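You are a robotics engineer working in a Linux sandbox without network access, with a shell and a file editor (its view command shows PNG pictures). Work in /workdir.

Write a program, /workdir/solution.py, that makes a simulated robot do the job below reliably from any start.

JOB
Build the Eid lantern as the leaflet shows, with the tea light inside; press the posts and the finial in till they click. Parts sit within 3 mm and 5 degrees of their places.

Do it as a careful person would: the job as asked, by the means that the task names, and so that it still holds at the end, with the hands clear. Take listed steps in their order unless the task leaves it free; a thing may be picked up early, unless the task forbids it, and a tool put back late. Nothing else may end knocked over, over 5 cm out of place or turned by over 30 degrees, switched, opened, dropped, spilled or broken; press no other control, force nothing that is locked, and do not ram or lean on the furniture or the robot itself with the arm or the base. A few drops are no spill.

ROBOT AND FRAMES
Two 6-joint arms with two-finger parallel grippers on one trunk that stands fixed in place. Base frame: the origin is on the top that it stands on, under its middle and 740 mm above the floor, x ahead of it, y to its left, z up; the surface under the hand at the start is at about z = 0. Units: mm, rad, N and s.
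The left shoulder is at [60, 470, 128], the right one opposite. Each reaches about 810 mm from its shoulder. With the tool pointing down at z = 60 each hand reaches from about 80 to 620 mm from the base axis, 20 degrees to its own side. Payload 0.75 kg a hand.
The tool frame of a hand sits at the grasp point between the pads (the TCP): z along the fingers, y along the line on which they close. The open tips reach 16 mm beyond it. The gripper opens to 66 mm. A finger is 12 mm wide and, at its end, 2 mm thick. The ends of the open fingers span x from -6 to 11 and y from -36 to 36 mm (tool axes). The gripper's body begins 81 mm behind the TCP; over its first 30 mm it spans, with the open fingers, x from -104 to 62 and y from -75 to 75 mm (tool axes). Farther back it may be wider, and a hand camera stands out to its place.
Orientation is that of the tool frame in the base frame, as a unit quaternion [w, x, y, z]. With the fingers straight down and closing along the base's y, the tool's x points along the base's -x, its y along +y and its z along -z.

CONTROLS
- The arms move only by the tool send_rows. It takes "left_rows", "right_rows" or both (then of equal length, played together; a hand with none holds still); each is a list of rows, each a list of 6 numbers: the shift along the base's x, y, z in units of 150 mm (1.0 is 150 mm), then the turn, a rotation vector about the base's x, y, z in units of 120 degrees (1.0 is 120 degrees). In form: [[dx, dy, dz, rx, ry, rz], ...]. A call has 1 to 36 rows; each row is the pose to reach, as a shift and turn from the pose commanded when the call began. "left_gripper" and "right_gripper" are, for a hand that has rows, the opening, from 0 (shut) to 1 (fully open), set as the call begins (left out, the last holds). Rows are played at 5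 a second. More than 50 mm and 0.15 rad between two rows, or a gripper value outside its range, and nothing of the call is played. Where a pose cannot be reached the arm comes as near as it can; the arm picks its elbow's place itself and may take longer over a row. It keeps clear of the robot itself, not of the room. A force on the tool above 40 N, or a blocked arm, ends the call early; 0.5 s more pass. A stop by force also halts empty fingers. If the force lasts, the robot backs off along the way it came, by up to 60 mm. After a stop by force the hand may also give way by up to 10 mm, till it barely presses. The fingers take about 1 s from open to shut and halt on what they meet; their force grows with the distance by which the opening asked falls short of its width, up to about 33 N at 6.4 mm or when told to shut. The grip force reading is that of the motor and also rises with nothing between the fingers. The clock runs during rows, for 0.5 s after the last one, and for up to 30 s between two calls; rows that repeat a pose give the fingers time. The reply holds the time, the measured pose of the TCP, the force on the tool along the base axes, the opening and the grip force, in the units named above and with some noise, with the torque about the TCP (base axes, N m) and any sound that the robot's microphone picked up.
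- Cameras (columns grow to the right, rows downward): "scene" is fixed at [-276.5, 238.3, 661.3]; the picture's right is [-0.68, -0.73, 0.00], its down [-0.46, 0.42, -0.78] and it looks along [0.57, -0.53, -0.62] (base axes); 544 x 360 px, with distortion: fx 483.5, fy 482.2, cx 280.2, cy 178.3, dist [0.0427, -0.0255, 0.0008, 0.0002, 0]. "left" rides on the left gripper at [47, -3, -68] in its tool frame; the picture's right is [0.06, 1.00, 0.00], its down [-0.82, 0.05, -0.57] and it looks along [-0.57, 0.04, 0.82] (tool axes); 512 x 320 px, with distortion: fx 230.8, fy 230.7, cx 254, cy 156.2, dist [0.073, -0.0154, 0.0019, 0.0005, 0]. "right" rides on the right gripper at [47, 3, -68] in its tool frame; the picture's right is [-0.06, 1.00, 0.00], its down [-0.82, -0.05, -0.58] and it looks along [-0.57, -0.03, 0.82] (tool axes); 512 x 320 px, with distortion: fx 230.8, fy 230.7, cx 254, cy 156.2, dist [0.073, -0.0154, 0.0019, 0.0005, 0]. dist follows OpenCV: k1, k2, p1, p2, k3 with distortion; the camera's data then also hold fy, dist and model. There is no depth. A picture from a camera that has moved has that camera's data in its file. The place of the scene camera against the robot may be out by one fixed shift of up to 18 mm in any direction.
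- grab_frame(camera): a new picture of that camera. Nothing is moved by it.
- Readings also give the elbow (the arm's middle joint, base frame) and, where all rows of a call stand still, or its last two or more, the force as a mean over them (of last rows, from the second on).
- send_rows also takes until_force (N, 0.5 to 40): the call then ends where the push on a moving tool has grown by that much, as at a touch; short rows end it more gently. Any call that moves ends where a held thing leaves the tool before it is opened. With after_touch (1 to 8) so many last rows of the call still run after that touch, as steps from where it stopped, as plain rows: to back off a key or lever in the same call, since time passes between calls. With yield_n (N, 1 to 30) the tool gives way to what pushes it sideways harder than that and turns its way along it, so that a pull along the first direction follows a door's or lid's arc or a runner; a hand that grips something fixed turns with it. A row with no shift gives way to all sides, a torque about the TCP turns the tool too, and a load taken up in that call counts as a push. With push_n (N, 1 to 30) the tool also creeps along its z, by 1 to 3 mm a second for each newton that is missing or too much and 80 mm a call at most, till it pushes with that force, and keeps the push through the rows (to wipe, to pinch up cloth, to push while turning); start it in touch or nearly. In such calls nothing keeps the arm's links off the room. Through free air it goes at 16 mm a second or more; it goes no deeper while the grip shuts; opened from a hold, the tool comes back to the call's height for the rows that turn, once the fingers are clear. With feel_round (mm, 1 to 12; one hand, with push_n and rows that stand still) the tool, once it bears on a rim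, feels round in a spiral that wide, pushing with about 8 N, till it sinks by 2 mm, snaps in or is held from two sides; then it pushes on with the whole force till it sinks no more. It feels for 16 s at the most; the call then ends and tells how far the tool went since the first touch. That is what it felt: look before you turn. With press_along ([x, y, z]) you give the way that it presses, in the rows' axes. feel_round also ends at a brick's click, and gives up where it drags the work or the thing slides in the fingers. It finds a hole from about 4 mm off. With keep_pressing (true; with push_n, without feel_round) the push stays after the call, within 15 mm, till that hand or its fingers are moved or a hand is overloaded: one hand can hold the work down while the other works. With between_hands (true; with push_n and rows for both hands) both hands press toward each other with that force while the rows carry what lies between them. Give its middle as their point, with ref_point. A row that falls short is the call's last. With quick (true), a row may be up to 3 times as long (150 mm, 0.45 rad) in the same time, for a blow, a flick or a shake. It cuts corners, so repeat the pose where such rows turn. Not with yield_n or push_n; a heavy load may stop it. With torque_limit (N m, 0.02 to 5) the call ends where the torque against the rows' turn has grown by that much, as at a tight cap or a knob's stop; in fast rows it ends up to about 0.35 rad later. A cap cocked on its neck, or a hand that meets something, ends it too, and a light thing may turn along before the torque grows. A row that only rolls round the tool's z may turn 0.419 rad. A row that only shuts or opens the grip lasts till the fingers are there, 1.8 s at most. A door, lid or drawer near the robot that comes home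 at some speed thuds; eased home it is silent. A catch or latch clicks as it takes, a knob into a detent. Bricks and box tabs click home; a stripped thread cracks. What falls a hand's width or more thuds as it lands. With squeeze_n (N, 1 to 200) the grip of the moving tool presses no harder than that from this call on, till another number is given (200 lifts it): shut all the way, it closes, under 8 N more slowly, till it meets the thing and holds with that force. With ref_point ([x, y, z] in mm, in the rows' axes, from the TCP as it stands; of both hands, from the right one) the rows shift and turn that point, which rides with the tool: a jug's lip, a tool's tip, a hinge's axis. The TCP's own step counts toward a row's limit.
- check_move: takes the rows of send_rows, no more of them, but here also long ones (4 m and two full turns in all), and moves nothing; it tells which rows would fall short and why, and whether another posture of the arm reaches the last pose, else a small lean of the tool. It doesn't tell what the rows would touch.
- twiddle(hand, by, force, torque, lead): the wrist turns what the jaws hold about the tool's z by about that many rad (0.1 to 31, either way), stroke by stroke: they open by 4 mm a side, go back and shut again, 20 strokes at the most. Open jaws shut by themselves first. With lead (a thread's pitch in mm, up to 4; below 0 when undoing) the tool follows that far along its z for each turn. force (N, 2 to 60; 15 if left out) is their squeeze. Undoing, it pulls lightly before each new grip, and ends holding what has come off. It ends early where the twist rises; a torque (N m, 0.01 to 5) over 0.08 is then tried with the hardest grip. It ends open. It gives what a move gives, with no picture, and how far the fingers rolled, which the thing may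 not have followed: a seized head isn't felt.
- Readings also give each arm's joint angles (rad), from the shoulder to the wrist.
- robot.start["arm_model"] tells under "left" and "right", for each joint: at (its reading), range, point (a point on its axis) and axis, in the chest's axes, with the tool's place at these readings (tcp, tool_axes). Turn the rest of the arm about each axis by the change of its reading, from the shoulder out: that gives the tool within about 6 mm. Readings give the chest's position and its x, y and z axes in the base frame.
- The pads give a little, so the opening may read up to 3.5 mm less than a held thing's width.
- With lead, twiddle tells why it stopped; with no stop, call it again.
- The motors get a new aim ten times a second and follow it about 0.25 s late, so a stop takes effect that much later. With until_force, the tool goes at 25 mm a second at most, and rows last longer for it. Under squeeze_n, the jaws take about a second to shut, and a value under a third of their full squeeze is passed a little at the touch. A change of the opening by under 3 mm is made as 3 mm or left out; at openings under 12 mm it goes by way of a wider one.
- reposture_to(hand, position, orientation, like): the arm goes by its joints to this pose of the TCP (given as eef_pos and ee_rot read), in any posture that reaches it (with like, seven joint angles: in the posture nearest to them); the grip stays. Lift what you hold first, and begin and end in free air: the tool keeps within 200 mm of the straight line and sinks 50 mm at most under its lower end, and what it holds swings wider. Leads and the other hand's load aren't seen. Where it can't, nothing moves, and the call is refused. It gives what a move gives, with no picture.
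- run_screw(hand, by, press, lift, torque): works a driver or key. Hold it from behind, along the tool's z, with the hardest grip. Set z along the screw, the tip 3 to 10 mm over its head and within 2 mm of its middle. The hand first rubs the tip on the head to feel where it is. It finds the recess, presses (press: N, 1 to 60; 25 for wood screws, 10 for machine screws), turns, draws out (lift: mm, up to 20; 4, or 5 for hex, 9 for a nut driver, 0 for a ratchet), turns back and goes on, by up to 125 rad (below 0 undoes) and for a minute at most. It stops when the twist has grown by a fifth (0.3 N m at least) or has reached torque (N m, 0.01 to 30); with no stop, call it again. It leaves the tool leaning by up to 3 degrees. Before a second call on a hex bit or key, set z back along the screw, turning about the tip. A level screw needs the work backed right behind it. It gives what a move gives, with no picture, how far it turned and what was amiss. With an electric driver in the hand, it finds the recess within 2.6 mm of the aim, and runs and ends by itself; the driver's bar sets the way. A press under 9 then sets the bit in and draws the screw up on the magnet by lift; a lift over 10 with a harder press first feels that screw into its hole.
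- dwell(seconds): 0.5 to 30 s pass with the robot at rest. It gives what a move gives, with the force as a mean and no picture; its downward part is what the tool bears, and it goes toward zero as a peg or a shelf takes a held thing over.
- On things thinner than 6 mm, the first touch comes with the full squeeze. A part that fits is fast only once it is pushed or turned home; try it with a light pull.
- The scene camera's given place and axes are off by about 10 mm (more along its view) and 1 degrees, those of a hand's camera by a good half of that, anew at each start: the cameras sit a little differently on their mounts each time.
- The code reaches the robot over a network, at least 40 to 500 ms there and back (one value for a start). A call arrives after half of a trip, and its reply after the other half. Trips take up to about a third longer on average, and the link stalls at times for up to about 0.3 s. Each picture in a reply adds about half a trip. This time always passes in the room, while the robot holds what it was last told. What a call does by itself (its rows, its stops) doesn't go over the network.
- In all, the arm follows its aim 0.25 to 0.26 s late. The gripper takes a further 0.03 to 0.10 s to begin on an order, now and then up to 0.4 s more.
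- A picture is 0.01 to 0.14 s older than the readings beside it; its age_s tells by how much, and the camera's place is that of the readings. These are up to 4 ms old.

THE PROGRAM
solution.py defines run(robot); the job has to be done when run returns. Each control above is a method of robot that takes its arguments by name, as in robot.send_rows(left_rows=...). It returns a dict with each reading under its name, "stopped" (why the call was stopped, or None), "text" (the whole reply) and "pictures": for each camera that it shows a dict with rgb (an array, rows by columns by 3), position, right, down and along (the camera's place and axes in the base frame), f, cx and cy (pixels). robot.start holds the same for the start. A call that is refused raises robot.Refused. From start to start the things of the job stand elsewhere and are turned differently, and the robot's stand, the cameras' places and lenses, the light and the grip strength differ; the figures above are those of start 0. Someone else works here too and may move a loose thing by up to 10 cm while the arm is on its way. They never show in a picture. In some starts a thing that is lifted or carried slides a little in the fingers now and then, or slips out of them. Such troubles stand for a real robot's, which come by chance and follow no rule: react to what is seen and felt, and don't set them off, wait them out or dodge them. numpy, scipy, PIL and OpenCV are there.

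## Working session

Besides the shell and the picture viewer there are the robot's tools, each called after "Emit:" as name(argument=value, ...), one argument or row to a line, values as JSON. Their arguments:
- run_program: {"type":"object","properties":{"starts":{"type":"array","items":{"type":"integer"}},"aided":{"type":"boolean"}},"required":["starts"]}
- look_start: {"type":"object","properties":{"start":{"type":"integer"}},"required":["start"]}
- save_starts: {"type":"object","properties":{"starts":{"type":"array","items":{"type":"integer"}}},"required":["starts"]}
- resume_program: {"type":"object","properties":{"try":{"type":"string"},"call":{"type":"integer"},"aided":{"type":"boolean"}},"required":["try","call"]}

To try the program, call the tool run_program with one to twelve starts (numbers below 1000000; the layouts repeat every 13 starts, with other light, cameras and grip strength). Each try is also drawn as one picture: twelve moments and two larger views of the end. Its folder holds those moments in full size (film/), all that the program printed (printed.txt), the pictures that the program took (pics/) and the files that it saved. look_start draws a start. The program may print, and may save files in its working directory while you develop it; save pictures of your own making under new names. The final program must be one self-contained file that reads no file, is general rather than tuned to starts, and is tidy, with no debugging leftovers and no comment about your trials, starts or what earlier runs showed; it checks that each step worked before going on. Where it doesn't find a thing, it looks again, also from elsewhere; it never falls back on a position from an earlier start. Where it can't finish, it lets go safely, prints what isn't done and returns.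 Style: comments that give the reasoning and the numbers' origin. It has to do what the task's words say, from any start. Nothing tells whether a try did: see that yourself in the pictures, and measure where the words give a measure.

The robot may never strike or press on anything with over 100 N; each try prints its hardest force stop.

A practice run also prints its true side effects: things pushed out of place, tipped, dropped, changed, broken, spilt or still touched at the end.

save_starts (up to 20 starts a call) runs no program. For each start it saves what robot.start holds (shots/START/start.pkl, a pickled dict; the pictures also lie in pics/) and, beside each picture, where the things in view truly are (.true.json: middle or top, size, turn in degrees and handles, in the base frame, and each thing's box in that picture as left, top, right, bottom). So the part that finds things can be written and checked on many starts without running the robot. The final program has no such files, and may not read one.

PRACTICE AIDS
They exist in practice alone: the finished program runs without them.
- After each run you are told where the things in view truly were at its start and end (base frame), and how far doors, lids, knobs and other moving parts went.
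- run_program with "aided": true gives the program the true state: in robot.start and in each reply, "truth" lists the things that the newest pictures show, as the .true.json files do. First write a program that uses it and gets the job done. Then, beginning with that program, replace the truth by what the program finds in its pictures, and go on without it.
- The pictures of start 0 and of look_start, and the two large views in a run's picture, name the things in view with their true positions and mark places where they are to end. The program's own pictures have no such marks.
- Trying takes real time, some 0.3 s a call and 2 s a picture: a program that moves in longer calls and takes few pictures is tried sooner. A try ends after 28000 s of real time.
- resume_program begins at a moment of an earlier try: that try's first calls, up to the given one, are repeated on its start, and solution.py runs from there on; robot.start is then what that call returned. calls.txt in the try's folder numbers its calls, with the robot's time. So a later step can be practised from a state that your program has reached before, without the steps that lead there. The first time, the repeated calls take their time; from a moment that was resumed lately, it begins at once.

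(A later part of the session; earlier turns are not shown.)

```bash
cd /workdir && sed -n 1021,1480p solution.py
```

```text
        cov = self.cov.copy()
        way = np.linalg.norm(pictures[-1].q - self.last_q)
        seat = np.arange(len(arm.errors) - 6, len(arm.errors))
        cov[seat, seat] += np.repeat([0.4, 0.08 * DEG], 3) ** 2 * min(way + 0.02, 1.5)
        fit = Fit(lambda x: [item for p in pictures for item in items(p, x)], cov[np.ix_(slots, slots)], reach=reach)
        fit.picture, fit.slots, fit.before = pictures[-1], slots, cov
        counts, found, quality = (np.reshape(list(figure.values()), (len(pictures), -1))
                                  for figure in (fit.count, fit.found, fit.quality))
        weights = counts / np.maximum(counts.sum(0), 1)
        fit.counts, fit.shares, fit.merits = (dict(zip(wanted, figure.sum(0)))
                                              for figure in (counts, found * weights, quality * weights))
        fit.poses = {t: moved(t.pose, fit.x[part[t]]) for t in wanted}
        fit.shows = lambda t: fit.counts[t] >= 12 and fit.shares[t] > t.shape.least_share
        return fit

    def keep(self, fit):
        """Take a fit over. What was not in it follows as far as its errors go together with those that were."""
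        inner = fit.before[np.ix_(fit.slots, fit.slots)]
        gain = np.linalg.solve(inner, fit.before[fit.slots]).T
        change = gain @ fit.x
        cov = fit.before - gain @ (inner - fit.cov) @ gain.T
        self.cov, self.last_q = (cov + cov.T) / 2, fit.picture.q
        self.arm.errors = self.arm.errors + change[:len(self.arm.errors)]
        for thing in self.things:
            if thing.pose is not None:
                thing.pose = moved(thing.pose, change[thing.slot])


class Plan:
    """The table from above, put together from pictures: colour maps at any height on a 2.5 mm grid.
    What lies behind the fingers, or behind the `hiding` things, is left out."""

    CELL = 2.5

    def __init__(self, world, pictures, low, high, hiding=()):
        arm = world.arm
        self.xy = np.stack(np.meshgrid(*[np.arange(a, b, self.CELL) for a, b in zip(low, high)]), -1)
        self.views, self._maps = [], {}
        for picture in pictures:
            free = np.ones(picture.rgb.shape[:2], np.float32)
            to_camera = inv(arm.camera(picture))
            in_view = [(t.shape, inv(arm.mount) @ t.pose if t.on is arm else to_camera @ world.where(t))
                       for t in hiding]
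            for shape, T in in_view + [item[1:3] for item in fingers_in(picture, arm.mount, picture.opening)]:
                for _, corners in shape.solids:
                    ends = apply(T, corners)
                    lines = np.vstack([np.linspace(a, ends, 12).reshape(-1, 3) for a in ends])
                    outline = picture.project(lines[lines[:, 2] > 6]).clip(-2000, 2000)
                    if len(outline):
                        cv2.fillConvexPoly(free, cv2.convexHull(outline.astype(np.int32)), 0)
            self.views.append((picture, to_camera, cv2.erode(free, np.ones((7, 7)))))

    def colour(self, colour, z):
        """The mean likeness to a colour at height z, and where any picture shows that level."""
        if (colour, z) not in self._maps:
            total = weight = 0
            for picture, to_camera, free in self.views:
                points = apply(to_camera, np.dstack([self.xy, np.full(self.xy.shape[:2], z)]))
                pixels = picture.project(points)
                # Steep views count most, since tall things hide least in them.
                steep = (inv(to_camera)[2, 3] - z) / np.linalg.norm(points, axis=2)
                shows = picture.sample(pixels, free) * picture.inside(pixels, 1) * (points[..., 2] > 20) * steep ** 6
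                total, weight = total + shows * picture.sample(pixels, picture.map(colour)), weight + shows
            self._maps[colour, z] = (total / np.maximum(weight, 1e-6)).astype(np.float32), weight > 0.01
        return self._maps[colour, z]

    def sweep(self, shape, floor=0.0, allowed=True, most=4):
        """The best places for a shape by its colour patches, as (score up to 1, place), the best first."""
        reach = max(np.abs(points[:, :2]).max() for _, points, _ in shape.patches) * 1.45
        half = int(reach / self.CELL) + 1
        yaws = np.linspace(0, shape.repeats, int(shape.repeats * min(reach, 130) / 8) + 1, endpoint=False)
        best, best_yaw = np.full(self.xy.shape[:2], -9.0), np.zeros(self.xy.shape[:2])
        for yaw in yaws:
            score = 0
            for colour, points, weight in shape.patches:
                like, seen = self.colour(colour, points[0, 2] + floor)
                cells = np.round(apply(turn(Z * yaw), points)[:, :2] / self.CELL).astype(int) + half
                kernel = np.zeros((2 * half + 1,) * 2, np.float32)
                np.add.at(kernel, (cells[:, 1], cells[:, 0]), weight / len(cells))
                # What no picture shows neither speaks for a place nor against it.
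                score = score + cv2.filter2D(np.where(seen, like, np.float32(0.3)), -1, kernel)
            best_yaw, best = np.where(score > best, yaw, best_yaw), np.maximum(best, score)
        best = np.where(allowed, best / sum(max(weight, 0) for _, _, weight in shape.patches), -9)
        places = []
        for _ in range(most):
            cell = np.unravel_index(best.argmax(), best.shape)
            places.append((best[cell], flat(*self.xy[cell], best_yaw[cell], floor)))
            best[np.linalg.norm(self.xy - self.xy[cell], axis=2) < 30] = -9
        return places

    def gold(self, points):
        """The pictures' votes on whether points in space are gold: up to 1 each for, and 1.5 against."""
        votes = 0
        for picture, to_camera, free in self.views:
            seen = apply(to_camera, points)
            pixels = picture.project(seen)
            # Closing fills a post's dark groove, and blurring makes its middle count most.
            like = cv2.morphologyEx(picture.map("gold"), cv2.MORPH_CLOSE, np.ones((5, 5)))
            vote = np.minimum(4 * picture.sample(pixels, cv2.GaussianBlur(like, (0, 0), 2)) - 1.5, 1)
            votes = votes + vote * picture.sample(pixels, free) * picture.inside(pixels) * (seen[..., 2] > 20)
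        return votes

    def bar(self, allowed):
        """The pose of the middle of the gold bar, as long as a post and leaning anyhow, that the pictures
        best agree on; None if there is none. Guesses through pairs of gold points are bettered by trial."""
        rng, xy = np.random.default_rng(0), self.xy[::2, ::2]
        grid = np.vstack([np.dstack([xy, np.full(xy.shape[:2], z)]) for z in range(8, 125, 5)])
        votes = np.where(np.vstack([allowed[::2, ::2]] * (len(grid) // len(xy))), self.gold(grid), 0)
        points = grid[votes > max(0.6 * votes.max(), 1.2)]
        if len(points) < 8:
            return None
        ends = points[rng.integers(len(points), size=(20000, 2))]
        apart = np.linalg.norm(ends[:, 1] - ends[:, 0], axis=1)
        ends = ends[(apart > 10) & (apart < POST_LENGTH)]
        along = np.r_[np.linspace(-46, 46, 13), -60, 60]
        for scatter in (10, 6, 4, 3, 2, 1.5, 1, 0):
            middle, axis = ends.mean(1, keepdims=True), unit(np.diff(ends, axis=1))
            votes, ends = self.gold(middle + along[:, None] * axis), middle + POST_LENGTH / 2 * axis * [[-1], [1]]
            # Gold beyond its ends counts against it, and so does sinking into the table.
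            score = votes[:, :-2].sum(1) - 2 * votes[:, -2:].clip(0).sum(1) + (ends[..., 2].min(1) - 6).clip(max=0)
            ends = np.repeat(ends[np.argsort(-score)[:40]], 40, 0)
            ends += rng.normal(0, scatter, ends.shape)
        if not len(ends) or score.max() < 13:
            return None
        axis = unit(ends[0, 1] - ends[0, 0])
        across = unit(np.cross(Z, axis))
        return pose(np.array([across, np.cross(axis, across), axis]).T, ends[0].mean(0))


# ---------------------------------------------------------------- finding things and getting about

def spread(shifts, degrees):
    return np.r_[shifts, np.array(degrees) * DEG]


def raised(T, height):
    return shift(z=height) @ T


def backed(T, height):
    """Raised within the plane between the fingers, so that a rolled hand passes what lies between them."""
    up = Z - T[2, 1] * T[:3, 1]
    return shift(*up * height / up[2]) @ T


def off_table(T):
    """Whether the hand's body at T stays above the table and the boards on it."""
    return apply(T, HAND.corners)[:, 2].min() >= BOARD_TOP + 4


class Bench:
    """The right arm at the table: what it knows of the things, how it finds them, and how it gets about."""

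    AREA = ((20, -680), (640, 200))
    # (x, y, z, heading, lean): together these show the whole area from above.
    VIEWS = [(300, -400, 280, 0, -20), (150, -220, 280, 0, -20), (270, -220, 280, 0, -20),
             (380, -220, 270, 0, -15), (290, -100, 260, 60, -10)]
    MORE_VIEWS = [(220, -330, 290, 90, -15), (330, -300, 280, -90, -15), (300, -540, 270, 0, -15),
                  (200, -60, 260, 90, -5), (400, -120, 240, 30, 0)]
    MIDDLE = (280, -380, 280)
    TRUNK_RADIUS = 45
    ON_TABLE = spread([15, 15, 0.05], [0.01, 0.01, 6])

    def __init__(self, robot):
        self.robot, self.arm = robot, Arm(robot, "right")
        self.world = world = World(self.arm)
        self.base, self.rack = world.add("base", BASE), world.add("rack", RACK)
        self.posts = [world.add("post", POST) for _ in RACK_POSTS]
        self.panels = [world.add("panel", PANELS["green"]) for _ in RACK_PANELS]
        self.tea_light, self.roof = world.add("tea light", TEA_LIGHT), world.add("roof", ROOF)
        self.finial, self.board = world.add("finial", FINIAL), world.add("board", BOARD)
        # How far off a sweep may leave each of them. The small ones may be on the board or half on it.
        self.sweep_spread = {self.base: self.ON_TABLE, self.rack: self.ON_TABLE, self.board: self.ON_TABLE,
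                             self.tea_light: spread([4, 4, 5], [1.5, 1.5, 0.01]),
                             self.roof: spread([5, 5, 5], [5, 5, 5]), self.finial: spread([4, 5, 4], [1, 15, 12])}
        self.sweep_spread.update({post: spread([3, 3, 4], [3, 3, 15]) for post in self.posts})
        self.leaflet, self.base_yaw, self.held, self.homes, self.seats = np.zeros((0, 3)), 0.0, None, {}, {}
        # The robot's own trunk, and this arm's column on its foot plate.
        column = [circle(80, z) for z in range(0, 200, 20)] + [circle(100, 20, 48)]
        trunk = [circle(self.TRUNK_RADIUS, z) for z in range(0, 200, 20)]
        self.fixtures = self.body = np.vstack([np.vstack(column) + self.arm.shoulder * (1, 1, 0)] + trunk)

    # ---- finding

    def survey(self):
        arm, world = self.arm, self.world
        other = Arm(self.robot, "left")
        other.follow(other.arc_to(other.joints_for(shift(300, 420, 250) @ aimed(0))), 66)
        pictures = []
        for view in self.VIEWS:
            arm.follow(arm.arc_to(arm.joints_for(self.view_pose(*view))), 66)
            arm.wake()
            pictures.append(arm.look())
        arm.gains = table_gains([picture.rgb for picture in pictures])
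        for picture in pictures:
            picture.rgb *= arm.gains.astype(np.float32)
        arm.mount = find_mount(pictures, arm.nominal_mount)
        # Till the base has taught the arm's errors, pictures do not fit together, so each is swept alone.
        if not any(self.find(self.base, [pictures[k]]) for k in (2, 3, 1, 0, 4)):
            self.search(self.base)
        for picture in sorted(pictures, key=lambda p: np.linalg.norm(p.q - world.last_q))[1:]:
            self.study(picture, self.base)
        self.find_leaflet(pictures)
        self.find_wall(pictures)
        for post, T in zip(self.posts, RACK_POSTS):
            world.put(post, T, spread([0.3, 0.3, 0.1], [0.3, 0.3, 1]), self.rack)
        for panel, T in zip(self.panels, RACK_PANELS):
            world.put(panel, T, spread([0.5, 0.5, 0.1], [2, 0.1, 0.5]), self.rack)
        for thing in (self.rack, self.roof, self.tea_light, self.finial):
            if not self.find(thing, pictures):
                self.search(thing)
        self.find(self.board, pictures)
        self.read_colours(pictures)

    @staticmethod
    def view_pose(x, y, z, heading, lean):
        return shift(x, y, z) @ aimed(heading * DEG, lean * DEG)

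    def find_leaflet(self, pictures):
        """The leaflet is the only wide white thing. It leans back by 20 degrees from its foot, 265 mm high."""
        plan = Plan(self.world, pictures, (380, -620), (720, 200))
        white = cv2.blur((plan.colour("white", 0)[0] > 0.15).astype(np.float32), (20, 20)) > 0.45
        foot = np.array([plan.xy[row, line.argmax()] for row, line in enumerate(white) if line.sum() > 20])
        if len(foot) > 20:
            # Its straight foot is taken from the middle of the rows, where nothing stands before it.
            slope = np.median((foot[20:, 0] - foot[:-20, 0]) / (foot[20:, 1] - foot[:-20, 1]))
            x = np.median(foot[:, 0] - slope * foot[:, 1])
            ends = foot[np.abs(x + slope * foot[:, 1] - foot[:, 0]) < 20, 1]
            self.leaflet = np.array([(x + slope * y + 0.364 * z, y, z) for z in range(0, 280, 20)
                                     for y in np.arange(ends.min() - 30, ends.max() + 40, 20)]).reshape(-1, 3)

    def find_wall(self, pictures):
        """The room's wall runs along the table's right edge, some 20 mm beyond it."""
        plan = Plan(self.world, pictures, (100, -800), (400, -500))
        like, seen = plan.colour("table", 0)
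        amount = (like * seen).sum(1) / np.maximum(seen.sum(1), 1)
        edge = plan.xy[np.argmax(amount > amount.max() / 2), 0, 1]
        wall = [(x, edge - 20, z) for x in range(0, 700, 25) for z in range(0, 500, 25)]
        self.fixtures = np.vstack([self.fixtures, wall])

    def read_colours(self, pictures):
        """The two panels whose faces show the most purple against green are the purple ones."""
        face = np.array([(x, 0, z) for x in np.linspace(-33, 33, 12) for z in np.linspace(25, 92, 12)])
        purple = np.zeros(len(self.panels))
        for k, panel in enumerate(self.panels):
            seen = []
            for picture in pictures:
                to_camera = inv(self.arm.camera(picture))
                points = apply(to_camera @ self.world.where(panel), face)
                pixels = picture.project(points)
                shows = picture.inside(pixels) & (points[:, 2] > 20)
                for other in self.panels[:k] + self.panels[k + 1:]:
                    back = inv(to_camera @ self.world.where(other))
                    shows &= ~other.shape.hides(back[:3, 3], apply(back, points), 3)
                seen.append([picture.sample(pixels[None], picture.map(c))[0] @ shows for c in ("purple", "green")])
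            amounts = np.sum(seen, 0)
            purple[k] = (amounts[0] + 1) / (amounts.sum() + 2)
        for rank, k in enumerate(np.argsort(-purple)):
            colour = "purple" if rank < 2 else "green"
            self.panels[k].name, self.panels[k].shape = colour + " panel", PANELS[colour]

    def within_bounds(self, plan):
        """The cells of a plan that are clear of the robot's trunk, and before the leaflet with its drawings."""
        allowed = np.linalg.norm(plan.xy, axis=2) > self.TRUNK_RADIUS + 10
        if len(self.leaflet):
            foot = self.leaflet[self.leaflet[:, 2] == 0]
            allowed &= plan.xy[..., 0] < np.interp(plan.xy[..., 1], foot[:, 1], foot[:, 0], np.inf, np.inf)
        return allowed

    def close_ups(self, point):
        """Up to four pictures of a point from different sides, 230 mm off, with it just beyond the fingertips."""
        heading, pictures = np.arctan2(*(point - self.arm.shoulder)[1::-1]), []
        for lean, roll in ((-20, 0), (-5, 28), (15, 0), (-5, -28), (20, -25), (20, 25), (35, 0), (40, 25), (40, -25)):
            T = shift(*point) @ aimed(heading, lean * DEG, roll * DEG) @ shift(32, 0, -148)
            if len(pictures) < 4 and self.clearance(T, self.obstacles(), 66) > 15:
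                with contextlib.suppress(Trouble):
                    self.travel(T, 66)
                    pictures.append(self.arm.look())
        return pictures

    def find_post(self, post, pictures):
        """A fallen post may lean on anything. So a streak of gold in the last picture that no known thing
        explains is looked at from several sides. Its edges then tell its roll, and at which end its peg is."""
        world, post.pose, post.on = self.world, None, None
        golden = [t for t in world.things if world.known(t) and t not in (self.base, self.rack, self.board)]
        plan = Plan(world, pictures[-1:], *self.AREA, golden)
        allowed = self.within_bounds(plan)
        score, place = plan.sweep(POST, 0, allowed, 1)[0]
        # A post in full view scores 0.7, and what is not seen 0.3.
        if score < 0.45:
            return False
        pictures = self.close_ups(place[:3, 3] + 25 * Z)
        middle = Plan(world, pictures, *self.AREA, golden).bar(allowed) if len(pictures) > 1 else None
        return middle is not None and self.fit_post(post, pictures, middle)

    def fit_post(self, post, pictures, middle):
        """Fit a post whose middle is roughly known: first in every roll, then with its peg at either end."""
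        world, play = self.world, self.sweep_spread[post]

        def fit_from(T, share):
            world.put(post, T, play * share)
            return world.fit(pictures, [post], 8)

        def peg(fit):
            return sum((marks.choose(fit.items[i][2], 1)[1] - 0.15)[marks.points[:, 2] < -0.5].sum()
                       for i, marks in fit.marks.items())
        fits = [fit_from(middle @ flat(0, 0, roll * DEG, -POST_LENGTH / 2), 1) for roll in range(0, 90, 18)]
        fits += [fit_from(fit.poses[post], 1) for fit in fits]
        T = max(fits, key=lambda fit: fit.merits[post]).poses[post]
        ends = [T, T @ shift(z=POST_LENGTH) @ turn(X * np.pi)]
        fit = fit_from(max(ends, key=lambda U: peg(fit_from(U, 0.4))), 0.4)
        if fit.shows(post):
            world.keep(fit)
        else:
            post.pose = None
        return fit.shows(post)

    def stands_out(self, fit):
        """Among the tea light's many tipped poses, one also fits a drawing on the leaflet. So most of it has to
        show, and be white against a ring round it, which is 0.2 to 0.5 white on the leaflet and else under 0.15."""
        light, picture = self.tea_light, fit.picture
        seen = inv(self.arm.camera(picture)) @ fit.poses[light]
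        body, ring = (picture.sample(picture.project(points)[None], picture.map("white")).mean()
                      for points in (apply(seen, circle(12, 8)), apply(seen, (0, 0, 8)) + circle(28, 0)))
        return fit.counts[light] > 30 and fit.shares[light] > 0.7 and body > 0.4 and ring < 0.15

    def find(self, thing, pictures, on_top=False):
        """Sweep the pictures for a loose thing's colours, and try the best places by its edges.
        It is sought on the table and the board, or with `on_top` on the rack, the base and the like."""
        world, thing.pose, thing.on = self.world, None, None
        plan = Plan(world, pictures, *self.AREA, [self.held] if self.held else [])
        allowed = self.within_bounds(plan)
        for other in (self.base, self.rack) + (() if thing is self.board else (self.roof, self.tea_light)):
            if other.on is None and world.known(other) and not on_top:
                own = (plan.xy - other.pose[:2, 3]) @ other.pose[:2, :2]
                allowed &= (np.abs(own) > other.shape.corners[:, :2].max(0) + 3).any(2)
        floor = BASE_TOP if on_top else 0 if self.sweep_spread[thing] is self.ON_TABLE else BOARD_TOP / 2
        # Under its roof, the base is found by way of that.
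        mark, on_thing = (self.roof, self.roof.pose) if self.roof.on is thing else (thing, np.eye(4))
        # The tea light's edges have a merit of 0.3 to 0.7, and a white corner of the leaflet up to 0.25.
        least_merit = 0.28 if thing is self.tea_light else 0
        # It can only have tipped over once it has been lifted.
        mixups = [] if thing is self.tea_light and thing not in self.homes else mark.shape.mixups
        for score, place in plan.sweep(mark.shape, floor + on_thing[2, 3], allowed):
            # A big thing may be mostly hidden. The finial scores 0.6, and wood, being nearly gold, 0.15.
            if score < (0.3 if thing is self.finial else 0.1):
                break
            tries = []
            for rest in [mark.shape.rest] + mixups:
                T = place @ rest @ inv(on_thing)
                if thing is self.base:
                    # Of the square's four turns, the one nearest to the last keeps what is built on it in place.
                    T = T @ turn(Z * 90 * DEG * np.round(wrap(self.base_yaw - yaw_of(T)) / (90 * DEG)))
                world.put(thing, T, self.sweep_spread[thing])
                is_tipped = thing is self.tea_light and bool(tries)
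                if is_tipped:
                    world.doubt(thing, spread([0, 0, 0], [3, 15, 0]))
                fits = [world.fit([picture], self.with_load(thing), 10) for picture in pictures]
                fits = [fit for fit in fits if fit.shows(mark) and fit.merits[mark] > least_merit
                        and (not is_tipped or self.stands_out(fit))]
                # From afar they look much alike, so a mix-up has to fit better by a tenth.
                merit = sum(f.shares[mark] - 0.1 * bool(tries) for f in fits)
                tries.append((merit, T, sorted(fits, key=lambda f: -f.shares[mark] * f.counts[mark])))
            _, thing.pose, fits = max(tries, key=lambda t: t[0])
            if fits:
                world.keep(fits[0])
                for fit in fits[1:3]:
                    self.study(fit.picture, thing)
                return True
        thing.pose = None
        return False

    def search(self, thing):
        """Look for a loose thing: a small one first from here, then any from high up, beginning over and
        round where it was."""
        if thing not in self.sweep_spread:
            raise Gone(f"the {thing.name} has fallen, and the hand can take it only standing")
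        views = self.VIEWS + self.MORE_VIEWS
        if thing.pose is not None:
            x, y = self.world.where(thing)[:2, 3]
            heading = np.arctan2(y - self.arm.shoulder[1], x - self.arm.shoulder[0]) / DEG
            views = sorted(views, key=lambda v: np.hypot(v[0] + 30 - x, v[1] - y))
            # The robot's own trunk is in the way of views nearer than 100 mm.
            views[2:2] = [(max(x + dx, 100), y + dy, 250, heading, -10) for dx, dy, _ in circle(120, 0, 6)]
        if self.base.pose is not None:
            self.base_yaw = yaw_of(self.base.pose)

        def found_in(pictures):
            if thing in self.posts:
                return self.find_post(thing, pictures)
            # On top of other things only the white tea light is unmistakable; the rest is sought there last.
            return self.find(thing, pictures) or (thing is self.tea_light and self.find(thing, pictures, True))
        if thing in (self.tea_light, self.roof, self.finial) and found_in([self.arm.look()]):
            return
        self.rise(240 - self.arm.tool()[2, 3])
        thing.pose, thing.on = None, None
        pictures = []
        for T in (self.reachable(self.view_pose(*view)) for view in views):
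            with contextlib.suppress(Trouble):
                if self.clearance(T, self.obstacles(), 66) > 0:
                    self.travel(T, None if self.held else 66)
                    pictures.append(self.arm.look())
                    if found_in(pictures[-2:]):
                        return
        if not (thing in (self.roof, self.finial) and any(self.find(thing, [p], True) for p in pictures)):
            raise Gone(f"the {thing.name} is nowhere to be seen")

    def with_load(self, *things):
        """These things with all that stands on them or that they stand on."""
        return [t for t in self.world.things if t.root() in [thing.root() for thing in things]]

    def study(self, picture, *needed):
        """Learn from a picture about the needed things. Returns those of them that it does not show. Two
        things that stand on one vouch for it, and one of them does if it is merely out of sight."""
        wanted = self.with_load(*needed)
        while wanted:
            fit = self.world.fit([picture], wanted)
            wrong = [t for t in wanted if fit.counts[t] >= 12 and not fit.shows(t)]
            if not wrong:
                self.world.keep(fit)
                shown = [t for t in wanted if fit.shows(t)]
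                vouched = [t for t in needed if sum(s.on is t for s in shown) >= (1 if t in wanted else 2)]
                return [t for t in needed if t not in shown + vouched]
            wanted.remove(min(wrong, key=fit.shares.get))
        return list(needed)

    # ---- getting about

    def obstacles(self, ignore=()):
        things = [t for t in self.world.things if self.world.known(t) and t is not self.held and t not in ignore]
        return np.vstack([self.leaflet, self.fixtures] + [apply(self.world.where(t), t.shape.cloud()) for t in things])

    def clearance(self, T, obstacles, opening=None, load=True):
        """The room between the obstacles and the hand at T, with its fingers and what it holds."""
        opening = self.arm.opening if opening is None else opening
        parts = [(HAND, np.eye(4))] + [(finger, shift(y=side * opening / 2)) for side, finger in FINGERS]
        if self.held and load:
            parts.append((self.held.shape, self.held.pose))
        near = apply(inv(T), obstacles[np.linalg.norm(obstacles - T[:3, 3], axis=1) < 300])
        if not off_table(T):
            return -99
        over_table = apply(T @ parts[-1][1], parts[-1][0].corners)[:, 2].min() if self.held and load else 99
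        return min(over_table, *(shape.distance(apply(inv(U), near)) for shape, U in parts))

    def near_body(self, poses):
        """The robot keeps up to 35 mm more room to its own body than this model does, so there it is asked."""
        return any(self.clearance(T, self.body, 66, False) < 35 for T in poses)

    def may_go_down(self, T, margin):
        """Whether the robot would bring the hand down to T, even if that were `margin` mm nearer to its body."""
        arm, poses = self.arm, [raised(T, h) for h in (60, 60, 30, 0)]
        if not self.near_body(poses):
            return True
        inward = unit(min((arm.shoulder - T[:3, 3], -T[:3, 3]), key=lambda v: np.hypot(*v[:2])) * (1, 1, 0))
        stops = [arm.joints_for(self.reachable(shift(*inward * s) @ U)) for s, U in zip([-80] + [margin] * 3, poses)]
        stops = [q for q in stops if q is not None]
        # The way there is no part of the question; it only leads the joints round, 80 mm farther out.
        return not (stops and arm.balks([*np.linspace(arm.q, stops[0], 9)[1:], *stops[1:]], 8))

    def reachable(self, T):
```

```bash
cd /workdir && sed -n 1481,1880p solution.py
```

```text
        """T, leant away from the shoulder as little as the arm needs, about the foot of what it holds."""
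        pivot = (T @ self.held.pose if self.held else T)[:3, 3]
        axis = unit(np.cross(pivot - self.arm.shoulder, Z))
        for lean in np.arange(0, 46, 3) * DEG:
            leant = shift(*pivot) @ turn(axis * lean) @ shift(*-pivot) @ T
            if self.arm.joints_for(raised(leant, 5)) is not None:
                return leant
        return T

    def rise(self, height):
        """Straight up by so much, or by as much of it as the arm can."""
        for h in np.arange(height, 0, -10):
            path = self.arm.line_to(self.reachable(raised(self.arm.tool(), h)))
            if path:
                self.arm.follow(path)
                self.arm.wake()
                return

    def route(self, T, level, speed):
        """The joints along a way to T: straight up to a height, over in an arc, and straight down."""
        arm = self.arm
        up, down = (self.reachable(raised(U, level - U[2, 3])) if level > U[2, 3] + 10 else None
                    for U in (arm.tool(), T))
        path = [arm.q] if up is None else arm.line_to(up, speed * 0.7)
        over = None if path is None else arm.joints_for(T if down is None else down, path[-1])
        if over is None:
            return None
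        last = [] if down is None else arm.line_to(T, speed * 0.7, over)
        return None if last is None else path[up is None:] + arm.arc_to(over, speed, path[-1]) + last

    def free_route(self, T, opening=None):
        """The lowest route to T that passes 15 mm clear of everything. Failing that, a tighter and slower one,
        or None. Right over an end it need only be as clear as that is, and 1 mm more for each 4 mm aside."""
        arm = self.arm
        obstacles, here = self.obstacles(), arm.tool()
        width = max(arm.opening, opening or 0)
        ends = [(U[:2, 3], self.clearance(U, obstacles, fingers)) for U, fingers in ((here, width), (T, opening))]

        def passes(U, room, give):
            near_ends = (clear - give + np.linalg.norm(U[:2, 3] - at) / 4 for at, clear in ends)
            return self.clearance(U, obstacles, width) > min(room, *near_ends)
        for room, give, speed in ((15, 2.5, 45), (8, 4, 20), (3, 4, 12)):
            for level in np.arange(min(here[2, 3], T[2, 3]), 380, 25):
                path = self.route(T, level, 10)
                if path and all(passes(arm.tool(q), room, give) for q in path):
                    if not (self.near_body(map(arm.tool, path)) and arm.balks(path[::-1 - len(path) // 36][::-1])):
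                        return self.route(T, level, speed)
        return None

    def travel(self, T, opening=None, detour=True):
        path = self.free_route(T, opening)
        if path is None and detour and self.arm.joints_for(T) is not None:
            # Near the wall or the leaflet the hand has no room to turn; high over the middle it has.
            # Fingers that are to narrow do so on the way there, and then need less room.
            narrower = opening if opening is not None and opening < self.arm.opening else None
            self.travel(self.reachable(pose(self.arm.tool()[:3, :3], self.MIDDLE)), narrower, False)
            path = self.free_route(T, opening)
        if path is None:
            raise Trouble(f"there is no free way to {T[:3, 3].round()}")
        if not self.arm.follow(path, opening):
            raise Trouble(f"the arm was stopped on its way ({self.arm.stopped})")

    def best(self, poses, opening, obstacles, room=4, headroom=25, suits=None):
        """Which of some tool poses is the most upright and least twisted one that has room, can be
        reached, also from above, is rolled by under 45 degrees and `suits` what is to follow; else None."""
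        costs = {}
        for k, T in enumerate(poses):
            q = self.arm.joints_for(T)
            above = None if q is None else self.arm.joints_for(raised(T, headroom))
            if above is not None and abs(T[2, 1]) < 0.7:
                costs[k] = 3 * (np.pi - tilt_of(T)) + 0.25 * abs(q[3]) + 0.25 * abs(q[5]) + 2 * (abs(q[4]) < 0.5)
        for k in sorted(costs, key=costs.get):
            if all(self.clearance(raised(poses[k], h), obstacles, opening, False) > room for h in (0, 20, 40, 60)):
                if (suits is None or suits(k)) and self.may_go_down(poses[k], min(room + 3, 6)):
                    return k
        return None


# ---------------------------------------------------------------- grips and seats

class Grip:
    """How a part is taken: its width between the pads, their opening on the way to it, a function that
    lists the tool's poses for the part's pose, and whether the pads lie on flat faces. Grips are deep, since
    a part may slide down. `views` says how far aside of those poses, and above, the camera sees how it sits."""

    def __init__(self, width, opening, poses, flats=False, views=((0, 45), (0, 85))):
        self.width, self.opening, self.poses, self.flats, self.views = width, opening, poses, flats, views


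class Seat:
    """A part's pose on another thing, the turns about its z that are as good, and the height above it
    at which a near miss leaves the part."""

    def __init__(self, on, T, turns, rim):
        self.on, self.pose, self.turns, self.rim = on, T, turns, rim


def pinch(point, heading, lean=0.0):
    """The tool's pose with its fingertips at a point."""
    return shift(*point) @ aimed(heading, lean * DEG) @ shift(*-FINGERTIP)


def post_poses(T):
    return [T @ pinch((0, 0, POST_LENGTH - 25), heading, lean) for heading in QUARTERS for lean in range(0, 25, 4)]


def fallen_post_poses(places, angles, roll=0):
    """At places along it, at angles to it (0 is from its top) and rolled against its faces, with the tips
    5 mm past its axis, and without the rest of it meeting the hand."""
    grips = [pinch((0, 0, z), way + off * DEG, a) @ shift(z=5)
             for z, way, a, off in itertools.product(places, QUARTERS, angles, sorted({roll, -roll}))]
    grips = [G for G in grips if HAND.distance(apply(inv(G), POST.cloud())) > 5]
    return lambda T: [T @ G for G in grips]


def panel_poses(T):
    """It leans in its slot, and the fingers will set it upright. The camera has to see its near lower corner,
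    so the more the hand must lean for reach, the nearer to that edge it grips. Beyond 12 degrees the upper
    corner would be in the pads' shadow; then it grips in the middle, where a slide won't turn the panel."""
    T = flat(*T[:2, 3], yaw_of(T), T[2, 3])
    across = {lean: 22 - 0.7 * lean - PANEL_WIDTH / 2 if lean <= 12 else 0 for lean in range(0, 49, 4)}
    return [T @ turn(Z * a) @ pinch((x, 0, PANEL_HEIGHT - 20), 0, lean) for a in HALVES for lean, x in across.items()]


def tea_light_poses(T, headings=ALL_ROUND, leans=(0,), height=RING_HEIGHT):
    """As low on its wall as the ring will let the fingertips go."""
    return [pinch(T[:3, 3] + (height + abs(lean) / 10) * Z, heading, lean) @ shift(x=1.5)
            for heading in headings for lean in leans]


def tipped_light_poses(T, heading=None):
    """Across its middle, with the tips 6 mm past that. Without a heading the hand is square to its axis, as far
    as the table lets it lean. The camera is on the foot's side; from the other it would look past the light."""
    square = [(np.arctan2(T[1, 2], T[0, 2]), max(90 - tilt_of(T) / DEG, -40))]
    aims = square if heading is None else [(heading, lean) for lean in range(-36, 25, 6)]
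    return [pinch(apply(T, (0, 0, TEA_LIGHT_HEIGHT / 2)), *aim) @ shift(z=6) for aim in aims]


def roof_poses(T):
    return [T @ pinch((0, 0, COLLAR_TOP - 16), heading, lean) for heading in QUARTERS for lean in (0, 8, 16, 24)]


def finial_poses(T, leans=(32,), ways=(np.pi,), rolls=(0, 14, -14)):
    """High on the barrel, with the tips past its axis to a millimetre over the table. It has to be stood up
    by a quarter turn, so the hand leans a third of that toward the peg, and the rest back over the roof."""
    x, y, z = apply(T, (0, 0, 12))
    along = flat(x, y, np.arctan2(T[1, 2], T[0, 2]), z)
    return [along @ turn(X * roll * DEG) @ pinch((0, 0, 0), way, lean) @ shift(z=6.5)
            for way in ways for lean in leans for roll in rolls]


def lying_crescent_poses(T, skews):
    """Across the crescent, with the hand not rolled: it is 3 mm thick on 23 mm of width, and would tip over."""
    middle, along = apply(T, (0, 0, CRESCENT_MIDDLE)), np.arctan2(T[1, 2], T[0, 2])
    return [pinch(middle, along + way + skew * DEG, lean) @ shift(z=5)
            for way in HALVES for skew in skews for lean in range(-32, 33, 8)]


def crescent_poses(T, yaw):
    """For the standing finial: on the crescent's solid foot, with the pads in the plane that it is to take."""
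    return [pinch(apply(T, (0, 0, 20)), yaw + a, lean) for a in HALVES for lean in range(0, 45, 4)]


POST_GRIP = Grip(16, 36, post_poses, True)
TEA_LIGHT_GRIP = Grip(38, 62, tea_light_poses)
# A panel's height shows only from the side, and so do the posts under the roof.
PANEL_GRIP = Grip(2, 20, panel_poses, True, [(aside, 45) for aside in (-70, 70, -45, 45)])
ROOF_GRIP = Grip(28, 50, roof_poses, False, [(aside, 45) for aside in (125, -125, 90, -90)])
FINIAL_GRIP = Grip(18, 27, finial_poses)
# Held near its top and at 60 degrees at most, a post can be stood up with the hand clear of the table.
POST_BY_TOP = Grip(16, 30, fallen_post_poses((85, 70), range(-60, 61, 10)), True)
# Held square to its axis, a tipped tea light is brought from overturned to 53 degrees by leans of 40 each way.
TIPPED_LIGHT_GRIP = Grip(38, 56, tipped_light_poses)
# For fetching them out of a tight spot, any grip will do.
POST_ANYHOW = [Grip(16, 28, fallen_post_poses((50, 70, 30, 92, 8), range(-130, 131, 10), roll), True)
               for roll in (0, 16, 32)]
TEA_LIGHT_ANYHOW = Grip(38, 56, lambda T: tea_light_poses(T, leans=(0, 12, -12, 24, -24, 36)))
FINIAL_ANYHOW = Grip(18, 27, lambda T: finial_poses(T, range(-32, 33, 8), HALVES, range(-28, 29, 14)))
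# The crescent's rim is round, so the pads may meet it askew. Where it stands on that, they take its faces.
FINIAL_BY_RIM = Grip(23.4, 31, lambda T: lying_crescent_poses(T, (0, 13, -13)))
FINIAL_BY_FACES = Grip(3, 24, lambda T: lying_crescent_poses(T, (0,)), True)


def squared(T, flats):
    """A thing's pose in the tool frame once the pads have shut on it: its axis lies between them,
    and with `flats` a pair of its faces lies against them. What is taken askew on purpose stays so."""
    axis = T[:3, 2]
    if abs(axis[1]) > 0.15:
        return T
    T = shift(*FINGERTIP) @ turn(np.cross(axis, unit(axis * (1, 0, 1)))) @ shift(*-FINGERTIP) @ T
    if flats:
        T = T @ turn(Z * wrap(np.arctan2(T[1, 1], T[1, 0]), 90 * DEG))
    return shift(y=-T[1, 3]) @ T


# ---------------------------------------------------------------- taking parts and putting them down

class Handling(Bench):
    JOSTLED = spread([1.5, 1.5, 0], [0, 0, 0.8])
    # The pads keep a part in their plane to a few tenths; within it, it may sit anyhow.
    IN_GRIP = spread([1, 0.2, 1], [0.35, 1.5, 0.35])
    CREEP = spread([0.3, 0.05, 0.5], [0.05, 0.3, 0.05])
    DROPPED = spread([1.5, 1.5, 3], [3, 3, 3])
    FAST = spread([0.1] * 3, [0.1, 0.1, 0.3])
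    # Where room is scarce, less will do; last of all a fingertip may graze an edge.
    ROOMS = (4, 1.5, 0, -1)
    earlier_clicks = 0

    def see(self, *things):
        """Learn from a new picture. Returns those of the things that it does not show."""
        picture = self.arm.look()
        if self.held:
            self.follow_slide(picture)
        missing = self.study(picture, *things)
        if not missing:
            return []
        for root in {thing.root() for thing in missing} - {self.held}:
            self.world.doubt(root, self.sweep_spread.get(root, self.DROPPED) * 0.6)
        return self.study(picture, *things)

    def reconsider(self, picture, part, poses, play):
        """A part's long edges can hide from a plain fit that it has shifted along them. So other poses are
        tried, each give or take `play`, and one is taken if it fits clearly better. Returns whether one is."""
        world, kept = self.world, part.pose
        best, cov, fit = kept, world.cov.copy(), world.fit([picture], [part])
        merit, count = fit.merits[part] + 0.03, fit.counts[part]
        for T in poses:
            world.put(part, T, play, part.on)
            fit = world.fit([picture], [part])
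            if fit.merits[part] > merit and fit.counts[part] > 0.6 * count and fit.shows(part):
                best, merit = fit.poses[part], fit.merits[part]
        part.pose, world.cov = best, cov
        return best is not kept

    def follow_slide(self, picture):
        """The held part may have slid down in the fingers."""
        part, up = self.held, self.arm.tool()[2, :3]
        self.world.doubt(part, self.CREEP)
        # A round part may also roll. One with flat faces turns only as far as its weight has a lever.
        flats = part in self.posts + self.panels
        lever = np.linalg.norm(np.cross(apply(part.pose, part.shape.corners.mean(0)) - FINGERTIP, up))
        play = spread([1.5, 0.15, 2.5], [0.3, 0.8 + lever / 5, 0.3]) if flats else spread([1.5, 0.3, 2.5], [1, 4, 2])
        lower = [shift(*-drop * up) @ squared(part.pose, flats) for drop in (1, 5, 9, 13)]
        if self.reconsider(picture, part, lower, play):
            self.world.doubt(part, self.IN_GRIP)

    def jostled(self, thing):
        """A thing may have slid a little since it was last seen, and panels may lean the other way."""
        self.world.doubt(thing, self.JOSTLED)
        for panel in self.panels:
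            if panel.on is thing is self.rack:
                self.world.doubt(panel, spread([0.3, 0.5, 0], [2, 0, 0.3]))

    def over(self, seat, height, a=0.0):
        return self.world.where(seat.on) @ seat.pose @ flat(0, 0, a, height)

    def way_to(self, part, grip, T, seat=None, ignore=(), coming=(), room=4):
        """Which of a grip's poses is best for a part at T; None if there is none. The hand is to reach the
        seat with it, and to be 12 mm clear of obstacles yet to come, as pressing drags the base that far."""
        obstacles, poses = self.obstacles([part, *ignore]), grip.poses(T)

        def suits(k):
            ends = [self.over(seat, seat.rim, a) @ inv(T) @ poses[k] for a in seat.turns] if seat else []
            return (all(self.best([poses[k]], grip.opening, cloud, 12) is not None for cloud in coming)
                    and (not seat or self.best(ends, grip.width, obstacles, 6, 30) is not None))
        # What it lies on is no obstacle, as the grips are made to stay just clear of that.
        under = (np.linalg.norm(obstacles[:, :2] - T[:2, 3], axis=1) < 6) & (obstacles[:, 2] < T[2, 3] + 5)
        standing = obstacles[obstacles[:, 2] > obstacles[under, 2].max(initial=0) + 1]
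        return self.best(poses, grip.opening, standing, room, suits=suits)

    def first_with_room(self, part, grips, rooms):
        """The first of some grips that leaves the most room, else the last."""
        T = self.world.where(part)
        roomy = (grip for room in rooms for grip in grips if self.way_to(part, grip, T, room=room) is not None)
        return next(roomy, grips[-1])

    def take(self, part, grip, seat=None, ignore=()):
        """Shut the fingers on a part, with a look from 60 and from 20 mm above."""
        arm, world, root = self.arm, self.world, part.root()
        # A part is looked for together with what it is on. But the roof hides that, and on the roof
        # the finial hardly shows from above, gold on gold.
        under = part if part is self.roof else part.on or part
        sought = (under,) if under is self.roof else (under, part)
        for _ in range(4):
            for room in self.ROOMS:
                k = self.way_to(part, grip, world.where(part), seat, ignore, room=room)
                if k is not None:
                    break
            else:
                raise Trouble(f"the hand finds no way to take the {part.name}")

            def above(height):
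                return self.reachable(backed(grip.poses(world.where(part))[k], height))
            self.travel(above(60), grip.opening)
            self.jostled(root)
            # The less room there is, the higher up the hand begins to feel its way.
            for height in (20, 11 - room):
                missing, idle = self.see(*sought), arm.force[2]
                if missing or not arm.straight(above(height)):
                    break
            if under in missing:
                self.search(root)
                continue
            if root is not self.base:
                self.homes[part] = Seat(part.on, part.pose, HALVES, RACK_DEPTH)
            if missing:
                raise Lost(f"the {part.name} is not where it was")
            if arm.stopped == "out of reach":
                continue
            if arm.force[2] > idle + 7 or not arm.funnel(FINGERTIP, apply(above(0), FINGERTIP), 3.5):
                arm.relax()
            arm.grip(0)
            # The pads give, so the opening reads up to 3.5 mm short; on nothing they read 0.
            # A loose post may be caught by two of its edges, which are 22.6 mm apart.
            if max(grip.width - 4.5, 0.4) < arm.opening < (23 if root in self.posts else grip.width + 2):
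                flats = grip.flats and arm.opening < grip.width + 2
                world.put(part, squared(inv(arm.tool()) @ world.where(part), flats), self.IN_GRIP, arm)
                self.held = part
                return
            arm.grip(grip.opening)
        raise Trouble(f"the {part.name} could not be gripped")

    def pick(self, part, grip, seat=None, ignore=()):
        """Take a part and lift it till it is clear of everything."""
        self.take(part, grip, seat, ignore)
        T = self.world.where(part)
        around = apply(inv(T), self.obstacles())
        lift = next(h for h in range(22, 400, 10) if part.shape.distance(around - h * T[2, :3]) > 6)
        self.arm.straight(self.reachable(raised(self.arm.tool(), lift)), 10, free=False)
        if part is self.finial:
            # Its roll hardly shows before it is taken, and a fit meets the crescent only from within 10 degrees.
            rolled = [part.pose @ turn(Z * roll * DEG) for roll in range(-75, 91, 15)]
            self.reconsider(self.arm.look(), part, rolled, spread([1.5, 0.3, 2.5], [4, 4, 3]))
            self.world.doubt(part, spread([0, 0, 0], [4, 1, 2]))

    def let_go(self, T, on, opening, play):
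        """Open and rise. The part is then thought to be at T on what carries it, give or take `play`."""
        if self.arm.opening < opening - 3:
            self.arm.relax()
            self.arm.grip(opening)
        self.world.put(self.held, T, play, on)
        self.held = None
        self.rise(45)
        self.jostled(self.base)

    def lay(self, T):
        """Lower the held part onto the table or the board, at T, and let go."""
        arm, part = self.arm, self.held
        self.travel(raised(T @ inv(part.pose), 25))
        self.see(part)
        arm.straight(raised(T @ inv(part.pose), 8), 10)
        arm.funnel(part.pose[:3, 3], T[:3, 3] - 3 * Z)
        opening = arm.opening + (20 if part in self.posts else 11)
        self.let_go(T, None, opening, self.sweep_spread[part] * (1, 1, 0.1, 1, 1, 1))

    def set_down(self):
        """Lower whatever is between the fingers till something bears it, and open them."""
        arm = self.arm
        if arm.holding > 0.4:
            arm.funnel(FINGERTIP, apply(arm.tool(), FINGERTIP) * (1, 1, 0))
            arm.relax()
            arm.grip(arm.opening + 15)

    def put_back(self):
        """Return the held part to where it was taken from."""
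        part, home = self.held, self.homes[self.held]
        if home.on is None:
            self.lay(home.pose)
        else:
            self.enter(home, 20, 2, 3)
            self.let_go(home.pose, home.on, self.arm.opening + 15, self.DROPPED / 2)

    def on_board(self, spot, margin):
        if not self.world.known(self.board):
            return False
        return (np.abs(apply(inv(self.board.pose), (*spot, 0))[:2]) < BOARD.corners[:, :2].max(0) - margin).all()

    def free_spot(self, rest, grip, ignore=(), coming=()):
        """The nearest place in which to lay the held part, resting so, with ample room to take it by `grip`."""
        arm, part, obstacles = self.arm, self.held, self.obstacles()
        here, radius = self.world.where(part)[:2, 3], max(np.abs(apply(rest, part.shape.corners)[:, :2]).max(), 35) + 15
        standing = obstacles[obstacles[:, 2] > BOARD_TOP + 1]
        # If it sits rolled in the fingers, it is laid down rolled, to keep the hand off the table.
        rolls = (0, 90, -90, 180) if part in self.posts else sorted(range(-90, 91, 10), key=abs)
        rests = [rest @ turn(Z * roll * DEG) for roll in rolls]
        rest = next((T for T in rests if off_table(T @ inv(part.pose))), rest)
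        spots = [np.array([x, y]) for x in range(130, 520, 25) for y in range(-600, -80, 25)]
        spots = [spot for spot in spots if 220 < np.linalg.norm(arm.shoulder[:2] - spot) < 490]
        for room, spot in itertools.product((12, 5), sorted(spots, key=lambda p: np.linalg.norm(p - here))):
            # It has to be the bare table, or the bare board well within its edges.
            near = obstacles[np.linalg.norm(obstacles[:, :2] - spot, axis=1) < radius, 2]
            if len(near) and not (near.max() < BOARD_TOP + 1 and self.on_board(spot, radius - 10)):
                continue
            inward = np.arctan2(*(arm.shoulder[:2] - spot)[::-1])
            lies = [flat(*spot, inward + a, near.max(initial=0)) @ rest for a in ALL_ROUND[::2]]
            hands = [T @ inv(part.pose) for T in lies]

            def roomy(k):
                return self.way_to(part, grip, lies[k], None, ignore, coming, room) is not None
            # The upright tea light has room in all its turns or in none.
```

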